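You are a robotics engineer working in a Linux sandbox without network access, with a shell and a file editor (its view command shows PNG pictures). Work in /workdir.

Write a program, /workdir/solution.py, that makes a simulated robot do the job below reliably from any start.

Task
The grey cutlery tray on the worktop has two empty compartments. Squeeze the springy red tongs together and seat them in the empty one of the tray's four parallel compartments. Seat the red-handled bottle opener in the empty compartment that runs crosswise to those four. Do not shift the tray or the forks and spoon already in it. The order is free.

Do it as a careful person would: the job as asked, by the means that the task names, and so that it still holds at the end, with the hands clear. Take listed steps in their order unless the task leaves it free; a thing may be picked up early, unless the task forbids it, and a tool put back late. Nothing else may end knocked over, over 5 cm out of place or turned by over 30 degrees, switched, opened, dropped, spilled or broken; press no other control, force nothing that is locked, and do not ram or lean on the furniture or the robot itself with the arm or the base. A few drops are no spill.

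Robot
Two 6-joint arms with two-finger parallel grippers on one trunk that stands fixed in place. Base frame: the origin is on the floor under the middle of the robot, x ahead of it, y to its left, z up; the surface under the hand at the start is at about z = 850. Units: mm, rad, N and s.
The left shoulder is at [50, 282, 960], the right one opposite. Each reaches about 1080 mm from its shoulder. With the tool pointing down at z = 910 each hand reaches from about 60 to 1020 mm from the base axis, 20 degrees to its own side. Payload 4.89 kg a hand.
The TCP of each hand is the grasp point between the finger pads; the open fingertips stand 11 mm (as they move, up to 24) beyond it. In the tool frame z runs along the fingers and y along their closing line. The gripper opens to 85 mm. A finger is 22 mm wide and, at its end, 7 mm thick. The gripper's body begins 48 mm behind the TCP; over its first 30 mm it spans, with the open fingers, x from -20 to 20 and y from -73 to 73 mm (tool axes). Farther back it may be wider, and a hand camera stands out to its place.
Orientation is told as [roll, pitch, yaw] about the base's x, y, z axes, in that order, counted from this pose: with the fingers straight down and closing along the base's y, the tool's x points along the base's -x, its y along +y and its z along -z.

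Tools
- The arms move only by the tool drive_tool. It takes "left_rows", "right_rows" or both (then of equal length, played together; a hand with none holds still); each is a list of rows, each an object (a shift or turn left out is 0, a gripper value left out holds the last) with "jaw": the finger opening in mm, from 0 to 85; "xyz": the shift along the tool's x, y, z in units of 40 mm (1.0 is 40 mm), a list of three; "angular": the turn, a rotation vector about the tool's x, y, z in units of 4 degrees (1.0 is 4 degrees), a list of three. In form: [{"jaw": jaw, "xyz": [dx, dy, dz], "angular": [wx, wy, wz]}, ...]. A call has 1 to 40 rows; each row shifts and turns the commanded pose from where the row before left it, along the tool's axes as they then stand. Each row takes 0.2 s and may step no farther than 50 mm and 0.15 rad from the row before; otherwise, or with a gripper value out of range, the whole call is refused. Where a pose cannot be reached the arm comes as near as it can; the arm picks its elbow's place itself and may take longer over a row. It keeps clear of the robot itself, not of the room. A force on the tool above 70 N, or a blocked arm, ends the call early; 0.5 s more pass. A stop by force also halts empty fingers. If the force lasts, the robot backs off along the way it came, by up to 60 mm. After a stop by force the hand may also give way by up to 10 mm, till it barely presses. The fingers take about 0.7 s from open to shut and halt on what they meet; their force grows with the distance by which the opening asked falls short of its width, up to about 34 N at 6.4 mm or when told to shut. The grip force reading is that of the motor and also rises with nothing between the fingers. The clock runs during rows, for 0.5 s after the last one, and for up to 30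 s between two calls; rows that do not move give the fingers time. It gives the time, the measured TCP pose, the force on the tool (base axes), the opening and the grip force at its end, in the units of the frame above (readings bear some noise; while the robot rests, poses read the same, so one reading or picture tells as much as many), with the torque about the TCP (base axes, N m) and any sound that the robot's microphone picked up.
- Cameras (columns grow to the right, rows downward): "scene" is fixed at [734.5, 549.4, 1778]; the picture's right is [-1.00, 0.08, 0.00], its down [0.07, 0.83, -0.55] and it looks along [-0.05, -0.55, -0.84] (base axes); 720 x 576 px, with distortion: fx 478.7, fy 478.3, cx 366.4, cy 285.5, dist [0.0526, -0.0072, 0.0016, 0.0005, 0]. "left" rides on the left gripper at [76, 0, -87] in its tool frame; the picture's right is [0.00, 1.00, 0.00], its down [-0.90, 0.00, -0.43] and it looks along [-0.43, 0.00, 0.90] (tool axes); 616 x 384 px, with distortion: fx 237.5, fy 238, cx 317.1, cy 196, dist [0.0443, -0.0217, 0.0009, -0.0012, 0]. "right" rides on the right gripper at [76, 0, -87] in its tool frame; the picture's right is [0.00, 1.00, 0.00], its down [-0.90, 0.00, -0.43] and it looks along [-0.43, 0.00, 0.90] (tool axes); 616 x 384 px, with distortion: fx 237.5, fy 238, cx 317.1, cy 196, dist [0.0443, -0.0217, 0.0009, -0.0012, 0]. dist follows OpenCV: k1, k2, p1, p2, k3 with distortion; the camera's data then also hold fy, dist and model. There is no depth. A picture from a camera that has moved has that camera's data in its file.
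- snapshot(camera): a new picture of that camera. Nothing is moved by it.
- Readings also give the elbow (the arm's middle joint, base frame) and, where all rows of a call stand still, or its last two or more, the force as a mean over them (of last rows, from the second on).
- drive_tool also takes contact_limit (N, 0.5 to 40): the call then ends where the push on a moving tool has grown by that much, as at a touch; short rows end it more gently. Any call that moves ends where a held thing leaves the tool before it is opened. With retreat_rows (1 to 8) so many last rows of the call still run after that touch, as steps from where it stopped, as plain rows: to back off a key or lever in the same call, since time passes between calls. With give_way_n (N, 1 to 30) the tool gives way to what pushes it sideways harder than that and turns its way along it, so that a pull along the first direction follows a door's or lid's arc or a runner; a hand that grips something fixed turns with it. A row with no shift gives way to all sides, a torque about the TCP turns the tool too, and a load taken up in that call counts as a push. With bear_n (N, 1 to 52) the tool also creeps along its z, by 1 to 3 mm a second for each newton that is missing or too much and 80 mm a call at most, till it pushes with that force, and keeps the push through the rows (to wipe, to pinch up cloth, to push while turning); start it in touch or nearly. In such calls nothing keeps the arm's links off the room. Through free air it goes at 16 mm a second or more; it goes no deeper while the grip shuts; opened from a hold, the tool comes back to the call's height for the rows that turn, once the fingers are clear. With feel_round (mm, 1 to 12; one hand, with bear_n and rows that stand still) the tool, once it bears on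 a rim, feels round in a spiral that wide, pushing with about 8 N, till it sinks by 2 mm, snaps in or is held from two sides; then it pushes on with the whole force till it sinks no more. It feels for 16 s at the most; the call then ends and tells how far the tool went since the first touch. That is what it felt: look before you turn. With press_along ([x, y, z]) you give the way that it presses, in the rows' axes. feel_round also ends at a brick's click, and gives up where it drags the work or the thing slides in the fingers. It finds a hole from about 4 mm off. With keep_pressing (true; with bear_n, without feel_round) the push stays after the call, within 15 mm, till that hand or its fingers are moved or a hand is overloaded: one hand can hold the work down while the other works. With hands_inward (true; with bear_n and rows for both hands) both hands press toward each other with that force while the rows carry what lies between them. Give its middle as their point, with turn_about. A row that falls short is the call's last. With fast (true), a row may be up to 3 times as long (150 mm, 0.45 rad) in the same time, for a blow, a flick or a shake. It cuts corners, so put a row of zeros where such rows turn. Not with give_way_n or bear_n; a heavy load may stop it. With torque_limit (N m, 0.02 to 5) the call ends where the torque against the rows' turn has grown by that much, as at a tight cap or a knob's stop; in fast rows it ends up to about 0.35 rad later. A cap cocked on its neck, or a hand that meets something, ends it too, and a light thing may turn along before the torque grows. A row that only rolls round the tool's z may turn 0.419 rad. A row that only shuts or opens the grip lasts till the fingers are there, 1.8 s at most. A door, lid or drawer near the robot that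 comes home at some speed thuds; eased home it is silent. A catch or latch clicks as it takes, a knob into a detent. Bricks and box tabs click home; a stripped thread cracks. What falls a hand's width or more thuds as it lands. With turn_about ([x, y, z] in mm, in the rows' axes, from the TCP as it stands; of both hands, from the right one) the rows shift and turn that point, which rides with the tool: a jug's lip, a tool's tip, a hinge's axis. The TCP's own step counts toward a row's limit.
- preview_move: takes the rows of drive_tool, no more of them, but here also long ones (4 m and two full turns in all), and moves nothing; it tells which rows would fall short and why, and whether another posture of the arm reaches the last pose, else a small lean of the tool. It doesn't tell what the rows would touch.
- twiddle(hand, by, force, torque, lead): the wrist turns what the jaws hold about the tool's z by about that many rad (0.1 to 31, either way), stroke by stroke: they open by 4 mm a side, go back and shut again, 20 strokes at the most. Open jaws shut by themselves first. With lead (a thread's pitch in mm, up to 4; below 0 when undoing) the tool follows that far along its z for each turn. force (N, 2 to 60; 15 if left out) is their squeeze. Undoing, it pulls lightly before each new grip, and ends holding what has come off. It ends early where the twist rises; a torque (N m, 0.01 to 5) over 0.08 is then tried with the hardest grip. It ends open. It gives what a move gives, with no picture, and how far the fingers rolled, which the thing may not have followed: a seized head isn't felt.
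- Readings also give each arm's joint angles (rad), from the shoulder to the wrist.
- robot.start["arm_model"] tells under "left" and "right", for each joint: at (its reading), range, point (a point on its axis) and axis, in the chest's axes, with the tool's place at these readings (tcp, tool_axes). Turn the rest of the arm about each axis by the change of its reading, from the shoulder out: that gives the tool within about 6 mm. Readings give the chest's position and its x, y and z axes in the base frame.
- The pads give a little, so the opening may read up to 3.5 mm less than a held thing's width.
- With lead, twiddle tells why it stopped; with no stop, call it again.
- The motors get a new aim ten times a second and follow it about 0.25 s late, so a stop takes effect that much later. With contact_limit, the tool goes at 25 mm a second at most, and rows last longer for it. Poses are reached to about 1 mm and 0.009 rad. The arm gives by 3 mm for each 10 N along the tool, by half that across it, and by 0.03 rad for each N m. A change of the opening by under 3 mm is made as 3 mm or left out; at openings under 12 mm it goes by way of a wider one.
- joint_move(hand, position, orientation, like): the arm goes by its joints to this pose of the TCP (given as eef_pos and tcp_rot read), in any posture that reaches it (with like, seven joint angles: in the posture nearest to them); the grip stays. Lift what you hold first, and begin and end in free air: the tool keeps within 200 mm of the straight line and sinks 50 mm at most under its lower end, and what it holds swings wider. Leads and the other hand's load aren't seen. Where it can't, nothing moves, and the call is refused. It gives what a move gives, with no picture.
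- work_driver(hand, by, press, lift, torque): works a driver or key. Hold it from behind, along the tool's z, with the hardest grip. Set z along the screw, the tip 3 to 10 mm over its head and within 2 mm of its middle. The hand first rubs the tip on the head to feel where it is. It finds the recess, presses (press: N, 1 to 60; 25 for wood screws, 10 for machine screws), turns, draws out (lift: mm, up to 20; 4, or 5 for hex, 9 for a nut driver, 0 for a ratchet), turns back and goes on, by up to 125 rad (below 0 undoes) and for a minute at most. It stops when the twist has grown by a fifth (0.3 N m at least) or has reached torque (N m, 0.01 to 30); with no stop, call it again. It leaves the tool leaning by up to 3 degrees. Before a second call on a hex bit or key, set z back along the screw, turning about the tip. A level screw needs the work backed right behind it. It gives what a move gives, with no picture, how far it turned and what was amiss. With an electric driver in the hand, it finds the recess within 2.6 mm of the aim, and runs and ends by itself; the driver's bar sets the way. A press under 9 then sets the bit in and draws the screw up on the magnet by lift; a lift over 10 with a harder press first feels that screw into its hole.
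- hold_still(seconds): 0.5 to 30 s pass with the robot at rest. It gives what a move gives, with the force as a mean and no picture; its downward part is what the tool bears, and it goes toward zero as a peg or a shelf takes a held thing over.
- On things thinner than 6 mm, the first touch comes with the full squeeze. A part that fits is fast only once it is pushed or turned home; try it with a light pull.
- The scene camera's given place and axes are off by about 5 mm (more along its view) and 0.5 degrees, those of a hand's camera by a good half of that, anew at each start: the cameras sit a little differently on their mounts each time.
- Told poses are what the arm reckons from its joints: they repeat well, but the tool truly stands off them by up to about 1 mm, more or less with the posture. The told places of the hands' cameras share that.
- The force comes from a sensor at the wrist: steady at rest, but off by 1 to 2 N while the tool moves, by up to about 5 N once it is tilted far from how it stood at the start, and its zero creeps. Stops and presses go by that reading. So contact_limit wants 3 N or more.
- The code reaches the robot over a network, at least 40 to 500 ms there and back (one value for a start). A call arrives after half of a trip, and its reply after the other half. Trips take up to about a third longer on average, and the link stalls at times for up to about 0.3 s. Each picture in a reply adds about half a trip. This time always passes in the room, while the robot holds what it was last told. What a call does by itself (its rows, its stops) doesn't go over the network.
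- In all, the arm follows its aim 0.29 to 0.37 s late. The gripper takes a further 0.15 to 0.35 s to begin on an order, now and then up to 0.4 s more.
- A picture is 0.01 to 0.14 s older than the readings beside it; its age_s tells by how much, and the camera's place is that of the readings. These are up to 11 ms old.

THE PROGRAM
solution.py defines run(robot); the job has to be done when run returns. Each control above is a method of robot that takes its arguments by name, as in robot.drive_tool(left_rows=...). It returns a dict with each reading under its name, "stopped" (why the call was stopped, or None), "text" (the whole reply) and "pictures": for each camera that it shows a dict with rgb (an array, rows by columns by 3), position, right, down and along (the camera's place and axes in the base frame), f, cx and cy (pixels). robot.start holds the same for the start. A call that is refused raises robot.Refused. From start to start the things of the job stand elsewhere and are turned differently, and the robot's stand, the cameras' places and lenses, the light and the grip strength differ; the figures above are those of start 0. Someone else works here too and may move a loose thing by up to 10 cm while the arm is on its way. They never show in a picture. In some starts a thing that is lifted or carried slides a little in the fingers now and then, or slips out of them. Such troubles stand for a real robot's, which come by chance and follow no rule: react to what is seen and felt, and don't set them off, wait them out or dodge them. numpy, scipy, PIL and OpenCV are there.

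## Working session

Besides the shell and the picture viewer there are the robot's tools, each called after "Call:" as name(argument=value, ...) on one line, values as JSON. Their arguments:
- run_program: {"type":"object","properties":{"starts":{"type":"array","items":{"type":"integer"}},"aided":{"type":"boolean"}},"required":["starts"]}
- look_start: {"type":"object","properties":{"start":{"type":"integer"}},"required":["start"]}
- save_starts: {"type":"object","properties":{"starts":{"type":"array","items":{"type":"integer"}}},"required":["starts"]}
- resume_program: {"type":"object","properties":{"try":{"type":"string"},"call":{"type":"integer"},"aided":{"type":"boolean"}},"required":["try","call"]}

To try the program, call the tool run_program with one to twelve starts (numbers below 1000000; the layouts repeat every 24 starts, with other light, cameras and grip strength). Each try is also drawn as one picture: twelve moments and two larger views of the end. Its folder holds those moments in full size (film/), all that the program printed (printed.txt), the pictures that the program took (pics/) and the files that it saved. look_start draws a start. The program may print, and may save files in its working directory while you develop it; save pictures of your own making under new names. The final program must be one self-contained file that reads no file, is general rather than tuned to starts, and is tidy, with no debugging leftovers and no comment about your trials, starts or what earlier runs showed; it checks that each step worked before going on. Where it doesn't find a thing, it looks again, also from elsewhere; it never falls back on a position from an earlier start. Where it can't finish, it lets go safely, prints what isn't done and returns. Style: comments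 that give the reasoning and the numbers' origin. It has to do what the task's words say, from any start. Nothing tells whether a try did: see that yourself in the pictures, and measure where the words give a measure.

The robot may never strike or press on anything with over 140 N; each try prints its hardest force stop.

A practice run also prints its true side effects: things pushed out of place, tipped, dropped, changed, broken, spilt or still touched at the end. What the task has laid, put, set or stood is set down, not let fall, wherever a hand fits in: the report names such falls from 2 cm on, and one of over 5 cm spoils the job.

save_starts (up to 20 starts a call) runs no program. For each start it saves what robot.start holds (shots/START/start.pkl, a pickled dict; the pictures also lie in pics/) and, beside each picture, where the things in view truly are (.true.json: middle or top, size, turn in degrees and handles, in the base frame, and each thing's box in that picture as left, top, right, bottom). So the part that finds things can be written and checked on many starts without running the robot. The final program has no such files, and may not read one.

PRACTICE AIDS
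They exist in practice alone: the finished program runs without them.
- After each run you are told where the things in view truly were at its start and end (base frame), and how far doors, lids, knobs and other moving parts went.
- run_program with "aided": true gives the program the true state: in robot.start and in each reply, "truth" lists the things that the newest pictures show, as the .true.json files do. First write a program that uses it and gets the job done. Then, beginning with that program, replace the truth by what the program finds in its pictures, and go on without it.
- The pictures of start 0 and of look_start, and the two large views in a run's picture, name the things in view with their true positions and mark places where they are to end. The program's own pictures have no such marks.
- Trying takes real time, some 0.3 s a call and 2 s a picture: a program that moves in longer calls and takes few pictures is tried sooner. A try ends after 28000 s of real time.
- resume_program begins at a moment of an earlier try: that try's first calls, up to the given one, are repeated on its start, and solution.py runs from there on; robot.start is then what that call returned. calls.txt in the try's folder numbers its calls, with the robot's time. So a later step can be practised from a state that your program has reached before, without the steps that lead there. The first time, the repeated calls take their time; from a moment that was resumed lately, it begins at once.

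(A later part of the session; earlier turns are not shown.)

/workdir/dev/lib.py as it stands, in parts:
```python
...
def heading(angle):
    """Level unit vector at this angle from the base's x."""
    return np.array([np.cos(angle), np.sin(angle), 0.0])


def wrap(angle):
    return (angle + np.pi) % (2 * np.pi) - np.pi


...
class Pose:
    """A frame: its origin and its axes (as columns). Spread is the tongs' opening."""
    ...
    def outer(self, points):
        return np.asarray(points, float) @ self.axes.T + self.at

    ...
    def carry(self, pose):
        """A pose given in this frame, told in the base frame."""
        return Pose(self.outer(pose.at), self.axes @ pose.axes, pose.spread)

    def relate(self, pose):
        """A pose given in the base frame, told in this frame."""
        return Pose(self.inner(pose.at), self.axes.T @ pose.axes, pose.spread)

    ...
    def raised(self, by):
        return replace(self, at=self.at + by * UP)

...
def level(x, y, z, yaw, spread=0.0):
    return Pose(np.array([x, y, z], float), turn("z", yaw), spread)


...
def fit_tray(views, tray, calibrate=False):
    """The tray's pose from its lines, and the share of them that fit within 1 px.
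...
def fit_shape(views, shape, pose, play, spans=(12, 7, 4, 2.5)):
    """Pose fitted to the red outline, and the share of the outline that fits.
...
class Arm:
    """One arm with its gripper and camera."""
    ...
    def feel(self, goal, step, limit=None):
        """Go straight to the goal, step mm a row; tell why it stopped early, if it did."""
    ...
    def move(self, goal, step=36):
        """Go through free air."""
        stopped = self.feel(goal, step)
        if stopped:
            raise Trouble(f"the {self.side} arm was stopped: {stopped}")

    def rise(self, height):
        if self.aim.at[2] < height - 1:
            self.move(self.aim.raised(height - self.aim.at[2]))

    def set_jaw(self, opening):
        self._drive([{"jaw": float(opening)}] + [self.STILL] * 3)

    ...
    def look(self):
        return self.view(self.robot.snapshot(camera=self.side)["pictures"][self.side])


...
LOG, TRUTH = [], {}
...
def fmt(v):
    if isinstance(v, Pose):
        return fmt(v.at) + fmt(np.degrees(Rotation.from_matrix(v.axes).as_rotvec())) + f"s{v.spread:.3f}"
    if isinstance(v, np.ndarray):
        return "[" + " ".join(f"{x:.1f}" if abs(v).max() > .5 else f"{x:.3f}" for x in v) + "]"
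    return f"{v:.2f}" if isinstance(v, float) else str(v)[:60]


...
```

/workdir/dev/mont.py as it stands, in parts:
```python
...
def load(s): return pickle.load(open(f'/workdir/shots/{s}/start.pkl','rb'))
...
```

```bash
cd /workdir/dev
python3 - <<'E'
import pickle,numpy as np
L=[e for e in pickle.load(open('/workdir/runs/013_start6/log.pkl','rb')) if e[0]=='note' and e[2]=='held'][-1][3]
open('x3.py','w').write(f'''
from numpy import array
def _run(robot):
    arm = Arm(robot, "right"); arm.mount[:] = {L['mount']!r}
    tray = Pose(*{L['tray']!r}); pose = Pose(*{L['pose']!r})
'''+'''
    arm.aim = Pose(arm.tool.at, arm.tool.axes)
    def pr(tag): print(tag, f"z{arm.tool.at[2]:.1f} w{arm.opening} g{arm.squeeze} F{fmt(arm.force)}", end=" | ")
    held = arm.tool.relate(pose)
    def see(tag):
        v = arm.look(); t, sh = fit_tray([v], tray)
        p, q = fit_shape([v], Tongs, arm.tool.carry(held), (3, 1.5, 2, .01, .03, .01, .03))
        r = t.relate(p)
        print(f"\\n{tag} tray{fmt(tray.relate(t).at[:2])} {sh:.2f} hinge{fmt(r.at)} tip{fmt(r.outer((260,0,0)))} s{p.spread:.3f} inhand{fmt(held.relate(arm.tool.relate(p)).at)} T{TRUTH['cutlery tray']['centre']}")
    z0 = arm.aim.at[2]
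    arm.move(arm.aim.raised(899 - z0), 2.5); pr("")
    for i in range(5):
        arm.move(arm.aim.raised(-2), 2.5); pr("")
    mid = arm.aim.carry(held).outer((126, 0, 0))
    f = level(*mid, 0); rel = f.relate(arm.aim); lane = tray.yaw - np.pi / 2
    arm.move(level(*mid, wrap(lane - arm.aim.carry(held).yaw)).carry(rel), 2.5); pr("straight")
    def up_look(tag):
        see(tag)
    see("c")
    h = heading(lane)
    for d in (4, -8, 4):
        arm.move(replace(arm.aim, at=arm.aim.at + d * h), 1); pr(d); see(d)
    print(arm.feel(arm.aim.raised(-8), 1, limit=3) is not None); pr("floor")
    for w in (33, 36, 39, 42):
        arm.set_jaw(w); pr(w); see(w)
    arm.set_jaw(39); pr(39)
    arm.move(arm.aim.raised(50), 5); pr("up"); arm.rise(1050); arm.set_jaw(85); v = arm.look(); t, sh = fit_tray([v], tray); print(fmt(tray.relate(t)), TRUTH["tongs"])
''')
E
cat lib.py x3.py > ../solution.py
```

```text
(no output)
```

Call:
resume_program(try="013_start6", call=30, aided=true)

```text
start 6: the program ran to its end; ended at 116 s after 28 calls; force stops 0; side effects: none; picture: runs/016_start6/film.png
truly, at the start (base frame, mm): tongs middle [530.0, -352.0, 865.0], turned -154.0 degrees; cutlery tray top [677.0, -172.0, 854.0], turned -90.0 degrees; bottle opener middle [573.0, 358.0, 862.0], turned -88.0 degrees; cutlery tray top [848.0, -70.0, 854.0], turned -90.0 degrees; fork middle [665.0, 46.0, 865.0], turned 0.0 degrees; cereal bowl middle [760.0, 220.0, 884.0], turned -90.0 degrees; spoon middle [665.0, -103.0, 863.0], turned 2.0 degrees; fork middle [687.0, 18.0, 865.0], turned 0.0 degrees; fork middle [659.0, -50.0, 865.0], turned 0.0 degrees; cutlery tray middle [710.0, -70.0, 875.0], turned -90.0 degrees; tumbler middle [715.0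, -390.0, 896.0], turned -90.0 degrees; fork middle [695.0, -22.0, 865.0], turned 0.0 degrees; sponge middle [730.0, 380.0, 866.0]
truly, at the end (base frame, mm): tongs middle [675.0, -180.0, 869.0], turned 177.0 degrees; cutlery tray top [675.0, -171.0, 854.0], turned -90.0 degrees; bottle opener middle [573.0, 358.0, 862.0], turned -88.0 degrees; cutlery tray top [847.0, -70.0, 854.0], turned -90.0 degrees; spoon middle [663.0, -102.0, 863.0], turned 2.0 degrees; cutlery tray middle [709.0, -69.0, 875.0], turned -90.0 degrees; fork middle [658.0, -49.0, 865.0], turned 0.0 degrees; fork middle [694.0, -21.0, 865.0], turned 0.0 degrees; fork middle [686.0, 19.0, 865.0], turned 0.0 degrees; tumbler middle [715.0, -390.0, 896.0], turned -90.0 degrees; fork middle [664.0, 47.0, 865.0], turned 0.0 degrees; toaster cancel button middle [825.0, -390.0, 888.0], slid to -0.0 (shut 0.0, open 2.0); toaster lever middle [931.0, -420.0, 976.0], slid to -0.0 (shut 0.0, open 76.0); toaster browning dial middle [821.0, -450.0, 888.0], turned to 100.0 degrees (shut 0.0, open 250.0); teapot lid middle [1040.0, -64.0, 979.0], turned -82.0 degrees; sponge middle [730.0, 380.0, 866.0]
truly, parts that move: toaster cancel button slides from 0 (shut) to 2 (open) mm: -0 at the start, -0 to -0 on the way, -0 at the end; toaster browning dial turns from 0 (shut) to 250 (open) degrees: 100 at the start, 100 to 100 on the way, 100 at the end; toaster lever slides from 0 (shut) to 76 (open) mm: -0 at the start, -0 to -0 on the way, -0 at the end; top right drawer slides from 0 (shut) to 400 (open) mm: 0 at the start, 0 to 0 on the way, 0 at the end
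 z898.5 w12.7 g20.4 F[0.0 0.3 -0.9] |  z896.2 w12.7 g20.5 F[0.2 0.5 -0.6] |  z894.9 w12.7 g20.9 F[-0.2 1.0 -0.4] |  z892.5 w12.7 g20.1 F[-0.2 0.9 -0.9] |  z890.6 w12.7 g21.3 F[-0.2 0.3 -0.9] |  z888.7 w12.7 g20.7 F[-0.1 0.1 -0.7] | straight z888.5 w12.7 g20.6 F[-0.5 0.9 -1.1] | 
c tray[-1.0 -0.7] 0.32 hinge[102.2 93.7 870.1] tip[104.1 -166.2 877.0] s-0.133 inhand[-0.0 -1.2 -1.2] T[709.0, -70.0, 875.0]
4 z888.6 w12.7 g20.6 F[2.0 0.1 -0.7] | 
4 tray[-0.0 3.0] 0.34 hinge[100.9 87.0 870.6] tip[104.4 -172.9 877.3] s-0.133 inhand[-0.0 -0.8 -0.7] T[707.0, -70.0, 875.0]
-8 z889.2 w12.7 g20.8 F[-2.7 0.3 1.1] | 
-8 tray[0.8 -2.3] 0.33 hinge[101.0 97.6 870.3] tip[101.8 -162.4 876.2] s-0.133 inhand[0.1 -0.5 -1.3] T[711.0, -71.0, 875.0]
4 z890.1 w12.7 g21.2 F[1.7 0.4 -0.7] | 
4 tray[0.9 0.4] 0.32 hinge[100.6 92.0 871.5] tip[101.8 -167.9 876.6] s-0.133 inhand[-0.2 -0.6 -1.4] T[709.0, -71.0, 875.0]
True
floor z886.0 w12.7 g20.3 F[-0.200 0.100 -0.100] | 33 z886.0 w33.1 g0.0 F[-0.100 0.400 0.100] | 
33 tray[0.9 -2.3] 0.31 hinge[102.7 94.9 872.5] tip[98.7 -165.0 871.5] s-0.036 inhand[0.3 1.6 4.2] T[709.0, -71.0, 875.0]
36 z886.1 w35.6 g0.1 F[-0.1 -1.2 0.2] | 
36 tray[0.7 -2.2] 0.31 hinge[102.5 94.8 871.9] tip[98.8 -165.2 870.2] s-0.035 inhand[0.3 0.7 3.5] T[709.0, -71.0, 875.0]
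39 z886.4 w37.6 g0.1 F[-0.4 -2.5 0.6] | 
39 tray[0.2 -1.9] 0.31 hinge[103.0 95.8 873.6] tip[99.6 -161.1 913.5] s-0.062 inhand[-1.4 -0.2 4.9] T[709.0, -71.0, 875.0]
42 z886.7 w38.4 g0.1 F[0.7 -2.2 0.8] | 
42 tray[-0.7 -0.6] 0.30 hinge[102.8 93.9 872.5] tip[99.2 -165.4 890.9] s-0.047 inhand[-1.1 -0.8 3.4] T[709.0, -70.0, 875.0]
39 z886.7 w38.4 g0.0 F[0.6 -2.6 0.4] | up z935.2 w39.6 g0.1 F[-0.400 0.500 0.200] | [-1.0 -1.4 0.0][0.000 0.000 -0.279]s0.000 {'name': 'tongs', 'centre': [675.0, -180.0, 869.0], 'size': [269.0, 45.0, 30.0], 'yaw': 177.0, 'tilt': 0, 'foot_top_z': [854.0, 884.0], 'handles': [[707.0, -167.0, 869.0]]}
```

```bash
cd /workdir/dev; ls; wc -l p*.py; cat p1_head.py p2_view.py
```

```text
base.py
build.sh
calls.py
cam.py
common.py
corr3.npy
lib.py
list.py
m0.png
m1.png
m2.png
mont.py
mount3.npy
p1_head.py
p2_view.py
p3_tray.py
p4_shapes.py
p5_arm.py
p6_job.py
p9_dev.py
t1.py
t10.py
t2.py
t3.py
t4.py
t5.py
t6.py
t7.py
t8.py
t9.py
tile.py
x1.py
x2.py
x3.py
   84 p1_head.py
  112 p2_view.py
  144 p3_tray.py
  154 p4_shapes.py
  109 p5_arm.py
  241 p6_job.py
   65 p9_dev.py
  909 total
"""Seat the tongs and the bottle opener in the cutlery tray.

Units are mm, rad and N; places are in the base frame unless said otherwise.
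"""
from dataclasses import dataclass, replace

import cv2
import numpy as np
from scipy.ndimage import gaussian_filter1d, map_coordinates, uniform_filter1d
from scipy.optimize import least_squares
from scipy.spatial.transform import Rotation

TABLE = 850.0                      # worktop height, from the robot's description
UP = np.array([0.0, 0.0, 1.0])

# The tray's measures, in its own frame: origin in the middle, y along the four
# parallel compartments and toward the crosswise one.
TRAY_HALF = (138.6, 173.7)         # outline of the rim
RIM, DIVIDER_TOP, FLOOR = TABLE + 50, TABLE + 46.2, TABLE + 4
LANE_PITCH = 68.0                  # dividers stand at x = -68, 0 and 68
CROSS_DIVIDER = 105.0
LANE_ENDS = (-170.0, 104.0)        # inner length of a parallel compartment: 274
CROSS_MIDDLE, CROSS_HALF_LENGTH = 138.0, 135.0


class Trouble(Exception):
    """A step did not work; the message says what was seen or felt."""


def heading(angle):
    """Level unit vector at this angle from the base's x."""
    return np.array([np.cos(angle), np.sin(angle), 0.0])


def wrap(angle):
    return (angle + np.pi) % (2 * np.pi) - np.pi


def turn(axis, angle):
    return Rotation.from_euler(axis, angle).as_matrix()


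def box(xs, ys, zs):
    return np.array([(x, y, z) for x in xs for y in ys for z in zs], float)


@dataclass(frozen=True)
class Pose:
    """A frame: its origin and its axes (as columns). Spread is the tongs' opening."""
    at: np.ndarray
    axes: np.ndarray
    spread: float = 0.0

    def outer(self, points):
        return np.asarray(points, float) @ self.axes.T + self.at

    def inner(self, points):
        return (np.asarray(points, float) - self.at) @ self.axes

    def carry(self, pose):
        """A pose given in this frame, told in the base frame."""
        return Pose(self.outer(pose.at), self.axes @ pose.axes, pose.spread)

    def relate(self, pose):
        """A pose given in the base frame, told in this frame."""
        return Pose(self.inner(pose.at), self.axes.T @ pose.axes, pose.spread)

    def moved(self, shift=(0, 0, 0), spin=(0, 0, 0), spread=0.0):
        """Shifted and turned along its own axes."""
        return Pose(self.outer(shift), self.axes @ Rotation.from_rotvec(spin).as_matrix(),
                    self.spread + spread)

    def raised(self, by):
        return replace(self, at=self.at + by * UP)

    @property
    def yaw(self):
        return np.arctan2(self.axes[1, 0], self.axes[0, 0])


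def level(x, y, z, yaw, spread=0.0):
    return Pose(np.array([x, y, z], float), turn("z", yaw), spread)


# ---------------------------------------------------------------- pictures

def fingertip_reach(opening):
    """How far the fingertips stand beyond the TCP: 11 open, 24 shut, on a 57 mm link."""
    return np.sqrt(57.0 ** 2 - (opening / 2 - 5) ** 2) - 32.5


def gripper_solids(opening):
    """Convex lumps, in the tool frame, that cover the gripper as its camera sees it."""
    inner, tip = opening / 2, fingertip_reach(opening)
    solids = [box((-38, 38), (-38, 38), (-80, -69))]
    for side in (-1, 1):
        pad = box((-11, 11), (inner, inner + 12), (tip - 38, tip))
        knuckle = box((-14, 14), (inner, inner + 32), (tip - 56, tip - 35))
        link = np.vstack([box((-20, 20), (inner + 1, inner + 14), (tip - 50, tip - 39)),
                          box((-20, 20), (7, 20), (-80,))])
        crank = np.vstack([box((-14, 14), (inner + 14, inner + 32), (tip - 50,)),
                           box((-14, 14), (30, 73), (-85,))])
        solids += [solid * (1, side, 1) for solid in (pad, knuckle, link, crank)]
    return solids


class View:
    """One picture with its camera. Mount is that camera's (shared) correction."""

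    def __init__(self, picture, mount=None, tool=None, opening=0.0):
        self.origin = np.array(picture["position"], float)
        self.axes = np.array([picture[k] for k in ("right", "down", "along")], float)
        self.focal = np.array([picture["f"], picture.get("fy", picture["f"])])
        self.centre = np.array([picture["cx"], picture["cy"]])
        self.dist = np.array(picture.get("dist", np.zeros(5)), float)
        self.mount = np.zeros(6) if mount is None else mount
        rgb = cv2.GaussianBlur(picture["rgb"].astype(np.float32), (0, 0), 0.6)
        self.luma = rgb.mean(axis=2)
        self.clear = np.ones(self.luma.shape, np.float32)
        if tool is not None:
            self._mask_gripper(tool, opening)
        self._measure_red(rgb)

    def _mask_gripper(self, tool, opening):
        for solid in gripper_solids(opening):
            local = (tool.outer(solid) - self.origin) @ self.axes.T
            pixels = local[:, :2] / np.maximum(local[:, 2:], 5) * self.focal + self.centre
            cv2.fillConvexPoly(self.clear, cv2.convexHull(pixels.astype(np.int32)), 0)
        # 7 px more cover the mount's 3 mm of play at the fingers' distance.
        self.clear = cv2.erode(self.clear, np.ones((15, 15), np.uint8))

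    def _measure_red(self, rgb):
        # Worktop and tray are near grey, so the pale pixels tell the colour cast.
        top, bottom = rgb.max(axis=2), rgb.min(axis=2)
        pale = (bottom > 0.65 * top) & (bottom > 60) & (top < 250)
        if pale.sum() > 500:
            rgb = rgb / np.median(rgb[pale] / self.luma[pale][:, None], axis=0)
        r, g, b = np.moveaxis(rgb, 2, 0)
        # Wood, teapot and labels are brown or orange (green well over blue). The
        # measure is linear, so that blur leaves its edges where they are.
        self.redness = np.maximum(r - g - 1.5 * np.maximum(g - b, 0), 0).astype(np.float32)
        self.red = np.clip((self.redness / (r + 20) - 0.15) / 0.2, 0, 1).astype(np.float32)

    def eye(self, mount=None):
        mount = self.mount if mount is None else mount
        return self.origin + mount[:3] @ self.axes

    def project(self, points, mount=None):
        mount = self.mount if mount is None else mount
        axes = Rotation.from_rotvec(mount[3:]).as_matrix() @ self.axes
        local = (np.asarray(points, float) - self.eye(mount)) @ axes.T
        depth = np.maximum(local[..., 2], 1e-3)
        x, y = np.clip(local[..., 0] / depth, -9, 9), np.clip(local[..., 1] / depth, -9, 9)
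        k1, k2, p1, p2 = self.dist[:4]
        r2 = np.minimum(x * x + y * y, 2.6)    # the lens model holds to the corners only
        gain = 1 + k1 * r2 + k2 * r2 * r2
        bent = np.stack([x * gain + 2 * p1 * x * y + p2 * (r2 + 2 * x * x),
                         y * gain + p1 * (r2 + 2 * y * y) + 2 * p2 * x * y], axis=-1)
        return bent * self.focal + self.centre

    @staticmethod
    def sample(image, pixels):
        """Values at these pixels; 0 outside the picture."""
        return map_coordinates(image, [pixels[..., 1], pixels[..., 0]], order=1)

    def sees(self, pixels):
        return self.sample(self.clear, pixels) > 0.99

    def from_above(self, image, frame, xs, ys):
        """The image laid on the frame's x-y plane, indexed [x, y]."""
        grid = np.stack(np.meshgrid(xs, ys, [0.0], indexing="ij"), axis=-1)[:, :, 0]
        return cv2.remap(image, self.project(frame.outer(grid)).astype(np.float32), None,
                         cv2.INTER_LINEAR)


def profiles(view, image, pixels, normals, span):
    """The image across a line, every half pixel, averaged 1 px to both sides along it."""
    steps = np.arange(-span, span + 0.25, 0.5)
    across = pixels[:, None] + steps[:, None] * normals[:, None]
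    along = (normals[:, ::-1] * (1, -1))[:, None]
    values = np.mean([view.sample(image, across + k * along) for k in (-1, 0, 1)], axis=0)
    return steps, values, view.sees(across)


def best_peaks(steps, response, seen, span):
    """Offset and height of each row's peak, the nearer ones being preferred."""
    inner = response[:, 1:-1]
    usable = (inner >= response[:, :-2]) & (inner > response[:, 2:]) & (np.abs(steps[1:-1]) <= span)
    usable &= uniform_filter1d(seen.astype(float), 7, axis=1)[:, 1:-1] > 0.99
    k = (inner * usable / (1 + (steps[1:-1] / span) ** 2)).argmax(axis=1)
    rows = np.arange(len(k))
    before, peak, after = (response[rows, k + i] for i in range(3))
    between = 0.25 * (after - before) / np.maximum(2 * peak - before - after, 1e-6)
    return steps[k + 1] + np.clip(between, -0.25, 0.25), peak * usable[rows, k]
```

```bash
cd /workdir/dev; cat p3_tray.py
```

```text
# ---------------------------------------------------------------- the tray

def tray_lines():
    """(from, to, is_rim): the dividers' bright tops, and the rim's outline clockwise."""
    (w, h), top = TRAY_HALF, DIVIDER_TOP
    lines = [((k * LANE_PITCH, -160, top), (k * LANE_PITCH, 95, top), False) for k in (-1, 0, 1)]
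    lines.append(((-125, CROSS_DIVIDER, top), (125, CROSS_DIVIDER, top), False))
    for s in (-1, 1):                          # stopping short of the round corners
        lines.append(((s * w, s * 158, RIM), (s * w, -s * 158, RIM), True))
        lines.append(((-s * 123, s * h, RIM), (s * 123, s * h, RIM), True))
    return [(np.array(a), np.array(b), is_rim) for a, b, is_rim in lines]


def search_tray(views):
    """Rough tray poses, best first: its lines are slid over the views laid flat."""
    cell, middle = 3.0, np.array([650.0, 0.0, RIM - 2])
    span = np.arange(-540, 541, cell)          # all that both arms reach
    size = len(span)
    flat = []
    for view in views:
        light = np.log(view.luma + 10)
        ridge = cv2.morphologyEx(light, cv2.MORPH_TOPHAT, np.ones((5, 5), np.uint8))
        flat.append([view.from_above(cv2.blur(image, (2, 2), anchor=(0, 0)), level(*middle, 0), span, span)
                     for image in (light, ridge, view.clear)])
    found = []
    for degrees in range(0, 180, 2):
        spin = cv2.getRotationMatrix2D(((size - 1) / 2,) * 2, -degrees, 1.0)
        step, line = np.zeros((2, 2, size, size), np.float32), np.zeros((2, size, size), np.float32)
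        for images in flat:
            light, ridge, clear = (cv2.warpAffine(i, spin, (size, size)) for i in images)
            clear = cv2.erode(clear, np.ones((5, 5), np.uint8)) > 0.99
            for axis in (0, 1):
                rise = (np.roll(light, -1, axis) - np.roll(light, 1, axis)) * clear
                thin = (ridge - np.maximum(np.roll(ridge, 2, axis), np.roll(ridge, -2, axis))) * clear
                # Capped, so that one hard edge can't stand in for all the lines.
                step[axis, 0] = np.maximum(step[axis, 0], np.clip(-rise / 0.25, 0, 1))
                step[axis, 1] = np.maximum(step[axis, 1], np.clip(rise / 0.25, 0, 1))
                line[axis] = np.maximum(line[axis], np.clip(thin / 0.08, 0, 1))
        for flip in (1, -1):
            score = 0
            for a, b, is_rim in tray_lines():
                axis = int(a[1] == b[1])
                centre = flip * (a + b)[:2] / 2
                image = step[axis, int(centre[axis] > 0)] if is_rim else line[axis]
                mean = uniform_filter1d(image, int(np.linalg.norm(b - a) / cell), axis=1 - axis)
                score = score + np.roll(mean, tuple(-np.round(centre / cell).astype(int)), (0, 1))
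            i, j = np.unravel_index(score.argmax(), score.shape)
            yaw = np.radians(degrees)
            x, y, _ = level(*middle, yaw).outer([span[i], span[j], 0])
            found.append((score[i, j], level(x, y, 0, yaw + (flip < 0) * np.pi)))
    poses = []
    for _, pose in sorted(found, key=lambda item: -item[0]):
        if all(abs(wrap(pose.yaw - other.yaw)) > 0.1 for other in poses):
            poses.append(pose)
    return poses


def match_tray(view, tray, span):
    """Points of the tray's lines, the pixels where they show, the lines' normals,
    and how many points were looked for."""
    matches, sought = [], 0
    for a, b, is_rim in tray_lines():
        outward = np.cross(UP, b - a)
        if is_rim and (tray.inner(view.eye()) - a) @ outward > 0:
            continue                           # from outside, the wall shows below the rim
        points = np.linspace(a, b, 32)
        pixels = view.project(tray.outer(points))
        normals = np.gradient(pixels, axis=0)[:, ::-1] * (1, -1)
        normals /= np.linalg.norm(normals, axis=1, keepdims=True) + 1e-9
        aside = view.project(tray.outer(points + outward / 100)) - pixels
        normals *= np.sign((normals * aside).sum(axis=1, keepdims=True))
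        steps, light, seen = profiles(view, view.luma, pixels, normals, span + 4)
        if is_rim:
            response = 2 * gaussian_filter1d(light, 1.5, axis=1, order=1)
        else:
            # A 2.5 mm top looks wider from near by; the filter's width goes with it.
            width = np.clip(1.2 * view.focal[0] / (view.eye()[2] - a[2]), 1.0, 3.0) * 2
            response = -width ** 2 * gaussian_filter1d(light, width, axis=1, order=2)
        offset, height = best_peaks(steps, response, seen, span)
        visible = view.sees(pixels)
        good = visible & (height > (0.03 if is_rim else 0.012) * light.mean(axis=1))
        sought += visible.sum()
        matches.append(np.hstack([points, pixels + offset[:, None] * normals, normals])[good])
    matches = np.vstack(matches)
    return matches[:, :3], matches[:, 3:5], matches[:, 5:], sought


def fit_tray(views, tray, calibrate=False):
    """The tray's pose from its lines, and the share of them that fit within 1 px.

    With calibrate, the views are of one camera, and its mount is corrected too:
    seen from several sides, the tray agrees with itself only for the true mount.
    """
    mount = views[0].mount.copy() if calibrate else None
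    play = np.repeat([2.0, 0.004], 3)          # how far off a hand camera is said to be
    for span in (9, 5, 3, 2):
        matches = [match_tray(view, tray, span) for view in views]
        if sum(len(points) for points, *_ in matches) < 30:
            return tray, 0.0

        def misses(x):
            pose = tray.moved((x[0], x[1], 0), (0, 0, x[2] / 200))
            trial = x[3:] * play if calibrate else None
            return np.concatenate([((view.project(pose.outer(points), trial) - pixels) * normals).sum(axis=1)
                                   for view, (points, pixels, normals, _) in zip(views, matches)])

        # Neighbouring points err alike, so all count as fewer than they are.
        first = np.r_[0, 0, 0, mount / play] if calibrate else np.zeros(3)
        x = least_squares(lambda x: np.r_[misses(x), x[:3] / 30, x[3:] * 0.7], first,
                          loss="soft_l1", f_scale=0.5).x
        share = (np.abs(misses(x)) < 1).sum() / max(sum(m[3] for m in matches), 100)
        tray = tray.moved((x[0], x[1], 0), (0, 0, x[2] / 200))
        if calibrate:
            mount = views[0].mount[:] = x[3:] * play
    return tray, share


def find_tray(views):
    """The best fitting of the likeliest rough poses, and its share."""
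    return max((fit_tray(views, pose) for pose in search_tray(views)[:3]), key=lambda fit: fit[1])


def lane_middle(index):
    return (index - 1.5) * LANE_PITCH


def lane_clutter(views, tray):
    """Contrast along each parallel compartment's floor; steel glints, bare plastic doesn't."""
    clutter = np.full(4, np.nan)
    for index in range(4):
        floor = tray.moved((lane_middle(index), np.mean(LANE_ENDS), FLOOR + 8))
        xs, ys = np.arange(-16.0, 17), np.arange(-100.0, 101)
        for view in views:
            light = np.log(view.from_above(view.luma, floor, xs, ys) + 10)
            seen = view.from_above(view.clear, floor, xs, ys).min(axis=0) > 0.99
            eye = floor.inner(view.eye())
            # The 34 mm of wall must leave the floor's middle in sight.
            if seen.mean() > 0.6 and abs(eye[0]) * 34 / eye[2] < 25:
                along = np.abs(light - np.median(light[:, seen], axis=1, keepdims=True))
                detail = np.abs(along - cv2.blur(along, (15, 1)))[:, seen]
                clutter[index] = np.fmax(clutter[index], np.percentile(detail, 95))
    return clutter
```

```bash
cd /workdir/dev; cat p4_shapes.py
```

```text
# ---------------------------------------------------------------- the two red things

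DIM = dict(s0=18.2, s1=159.5, y0=8.4, y1=24.4, h0=7.0, h1=7.0, t=1.5, s2=206.1, s3=260.0, y2=28.8, y3=34.1,
           h2=3.0, ha=10.0, hb=13.0, hc=12.0, hd=7.0, t2=1.4, cap=7.5, capz=14.5, z0=0.0, z1=0.0,
           o0=-70.0, o1=-61.0, o2=-38.0, o3=19.0, r0=5.0, r1=9.8, r2=11.3, r3=7.7)


def rings(stations):
    """Points of a body of revolution about x, from (x, radius) pairs."""
    angles = np.linspace(0, 2 * np.pi, 12, endpoint=False)
    return np.array([(x, r * np.cos(a), r * np.sin(a)) for x, r in stations for a in angles])


def blade(stations, half_thickness):
    """Points of an upright strip, from (x, y, half height) triples."""
    return np.vstack([box((x,), (y - half_thickness, y + half_thickness), (-h, h)) for x, y, h in stations])


class Tongs:
    """Frame: origin on the hinge at half height, x toward the tips, z along the hinge.
    Spread is how far each arm is turned from where the spring holds it."""
    name = "tongs"
    rest_height = 15.0
    anchors = ((90, 18), (90, -18), (40, 0))

    @staticmethod
    def parts(spread):
        d = DIM
        sleeve = blade([(d['s0'], d['y0'], d['h0']), (d['s1'], d['y1'], d['h1'])], d['t']) + (0, 0, d['z0'])
        tip = blade([(d['s2'] + f * (d['s3'] - d['s2']), d['y2'] + f * (d['y3'] - d['y2']), h) for f, h in
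                     [(0, d['h2']), (.3, d['ha']), (.6, d['hb']), (.8, d['hc']), (.95, d['hd']), (1, 2)]], d['t2']) + (0, 0, d['z1'])
        cap = rings([(d['capz'] - 2.5, d['cap']), (d['capz'], d['cap'])])[:, ::-1]
        arm = [part @ turn("z", spread).T for part in (sleeve, tip)]
        return arm + [part * (1, -1, 1) for part in arm] + [cap]

    @staticmethod
    def template(spread):
        """Points that are red, and points beside them that are not."""
        red = np.r_[np.arange(22, 158, 7), np.arange(212, 256, 5)]
        on = np.c_[red, np.interp(red, (18, 159.5, 206, 260), (8.4, 24.4, 28.8, 34.1)), 0 * red]
        off = np.vstack([on + (0, 13, 0), on[red > 70] - (0, 13, 0),
                         [(x, 27, 0) for x in range(172, 200, 4)] + [(x, 35.5, 0) for x in (270, 276)]])
        on, off = (p @ turn("z", spread).T for p in (on, off))
        return (np.vstack([on, on * (1, -1, 1)]), np.vstack([off, off * (1, -1, 1)]))


class Opener:
    """Frame: origin in its middle, x toward the steel loop, z across the loop's plane."""
    name = "bottle opener"
    rest_height = 11.5
    anchors = ((-25, 0), (-50, 0))

    @staticmethod
    def parts(spread):
        d = DIM
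        return [rings([(d[f'o{i}'], d[f'r{i}']) for i in range(4)])]

    @staticmethod
    def template(spread):
        along = np.arange(-62, 16, 6)
        on = [(x, y, 0) for x in along for y in (-5.5, 0, 5.5)]
        off = [(x, y, 0) for x in along for y in (-18, 18)]
        off += [(x, y, 0) for x in (-84, -78, 27, 33) for y in (-8, -4, 0, 4, 8)]
        return np.array(on), np.array(off)


def search_shape(view, shape, height, spread=0.0):
    """The level pose at this height whose template best covers red, and that score."""
    cell, reach = 2.0, 300                     # every template is shorter than reach
    corner = np.array([200.0, -950.0]) - reach
    xs, ys = np.arange(0, 900 + 2 * reach, cell), np.arange(0, 1900 + 2 * reach, cell)
    frame = level(*corner, height, 0)
    # Closing fills the white glints on the red; what isn't seen counts as half red.
    red = cv2.morphologyEx(view.red, cv2.MORPH_CLOSE, np.ones((3, 3), np.uint8)) * view.clear
    red, clear = (view.from_above(image, frame, xs, ys) for image in (red, view.clear))
    border = int(reach / cell)
    seeds = np.argwhere(red[border:-border, border:-border] > 0.5) + border
    if len(seeds) < 20:
        return None, 0.0
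    seeds = seeds[::len(seeds) // 600 + 1]
    thick = cv2.dilate(red, np.ones((2, 2), np.uint8)) + 0.3 * (1 - clear)
    on, off = shape.template(spread)
    best = (0.0, None)
    for yaw in np.radians(np.arange(0, 360, 2)):
        for anchor in shape.anchors:
            def cover(image, points):
                steps = np.round((points - (*anchor, 0)) @ turn("z", yaw).T / cell).astype(int)
                return image[seeds[:, :1] + steps[:, 0], seeds[:, 1:] + steps[:, 1]].mean(axis=1)
            score = cover(thick, on) - 1.5 * cover(red, off)
            if score.max() > best[0]:
                place = level(*(corner + cell * seeds[score.argmax()]), height, yaw, spread)
                best = (score.max(), place.moved((-anchor[0], -anchor[1], 0)))
    return best[1], best[0]


def match_outline(view, shape, pose, span):
    """Like match_tray, for the outline of the red parts. Points are told as a part's
    two corners and a share, so that they follow the tongs' spread."""
    parts = shape.parts(pose.spread)
    shown = [view.project(pose.outer(part)).astype(np.float32) for part in parts]
    hulls = [cv2.convexHull(pixels, returnPoints=False)[:, 0] for pixels in shown]
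    rows, first = [], 0
    for index, (pixels, hull) in enumerate(zip(shown, hulls)):
        others = [shown[k][hulls[k]] for k in range(len(parts)) if k != index]
        for i, j in zip(hull, np.roll(hull, -1)):
            edge = pixels[j] - pixels[i]
            length = np.linalg.norm(edge)
            count = int(min(length, 600) / 3 + 0.7)
            for share in (np.arange(count) + 0.5) / max(count, 1):
                at = pixels[i] + share * edge
                if all(cv2.pointPolygonTest(o, (float(at[0]), float(at[1])), True) < -2 for o in others):
                    rows.append((first + i, first + j, share, *at, edge[1] / length, -edge[0] / length))
        first += len(pixels)
    rows = np.array(rows).reshape(-1, 7)
    rows = rows[view.sees(rows[:, 3:5])]
    if not len(rows):
        return rows, 0
    steps, redness, seen = profiles(view, view.redness, rows[:, 3:5], rows[:, 5:], span + 3)
    offset, height = best_peaks(steps, -2 * gaussian_filter1d(redness, 1.2, axis=1, order=1), seen, span)
    rows[:, 3:5] += offset[:, None] * rows[:, 5:]
    return rows[height > max(0.25 * np.percentile(height, 75), 2.0)], len(rows)


def fit_shape(views, shape, pose, play, spans=(12, 7, 4, 2.5)):
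    """Pose fitted to the red outline, and the share of the outline that fits.

    Play tells how far the first guess may be off along and about its x, y, z and
    in spread; where it is 0, that value is known.
    """
    play = np.array(play, float)
    guess, x = pose, np.zeros(8)               # the eighth is the blur's widening, in px

    def posed(x):
        return guess.moved(x[:3] * play[:3], x[3:6] * play[3:6], x[6] * play[6])

    for span in spans:
        matches = [match_outline(view, shape, posed(x), span) for view in views]
        if sum(len(rows) for rows, _ in matches) < 15:
            return pose, 0.0

        def misses(x):
            trial = posed(x)
            corners = trial.outer(np.vstack(shape.parts(trial.spread)))
            result = []
            for view, (rows, _) in zip(views, matches):
                a, b = corners[rows[:, 0].astype(int)], corners[rows[:, 1].astype(int)]
                a, b = view.project(a), view.project(b)
                result.append(((a + rows[:, 2:3] * (b - a) - rows[:, 3:5]) * rows[:, 5:]).sum(axis=1) + 0.4 * x[7])
            return np.concatenate(result)

        x = least_squares(lambda x: np.r_[misses(x), x], x, loss="soft_l1", f_scale=0.7, max_nfev=25).x
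    return posed(x), (np.abs(misses(x)) < 1.5).sum() / max(sum(n for _, n in matches), 30)
```

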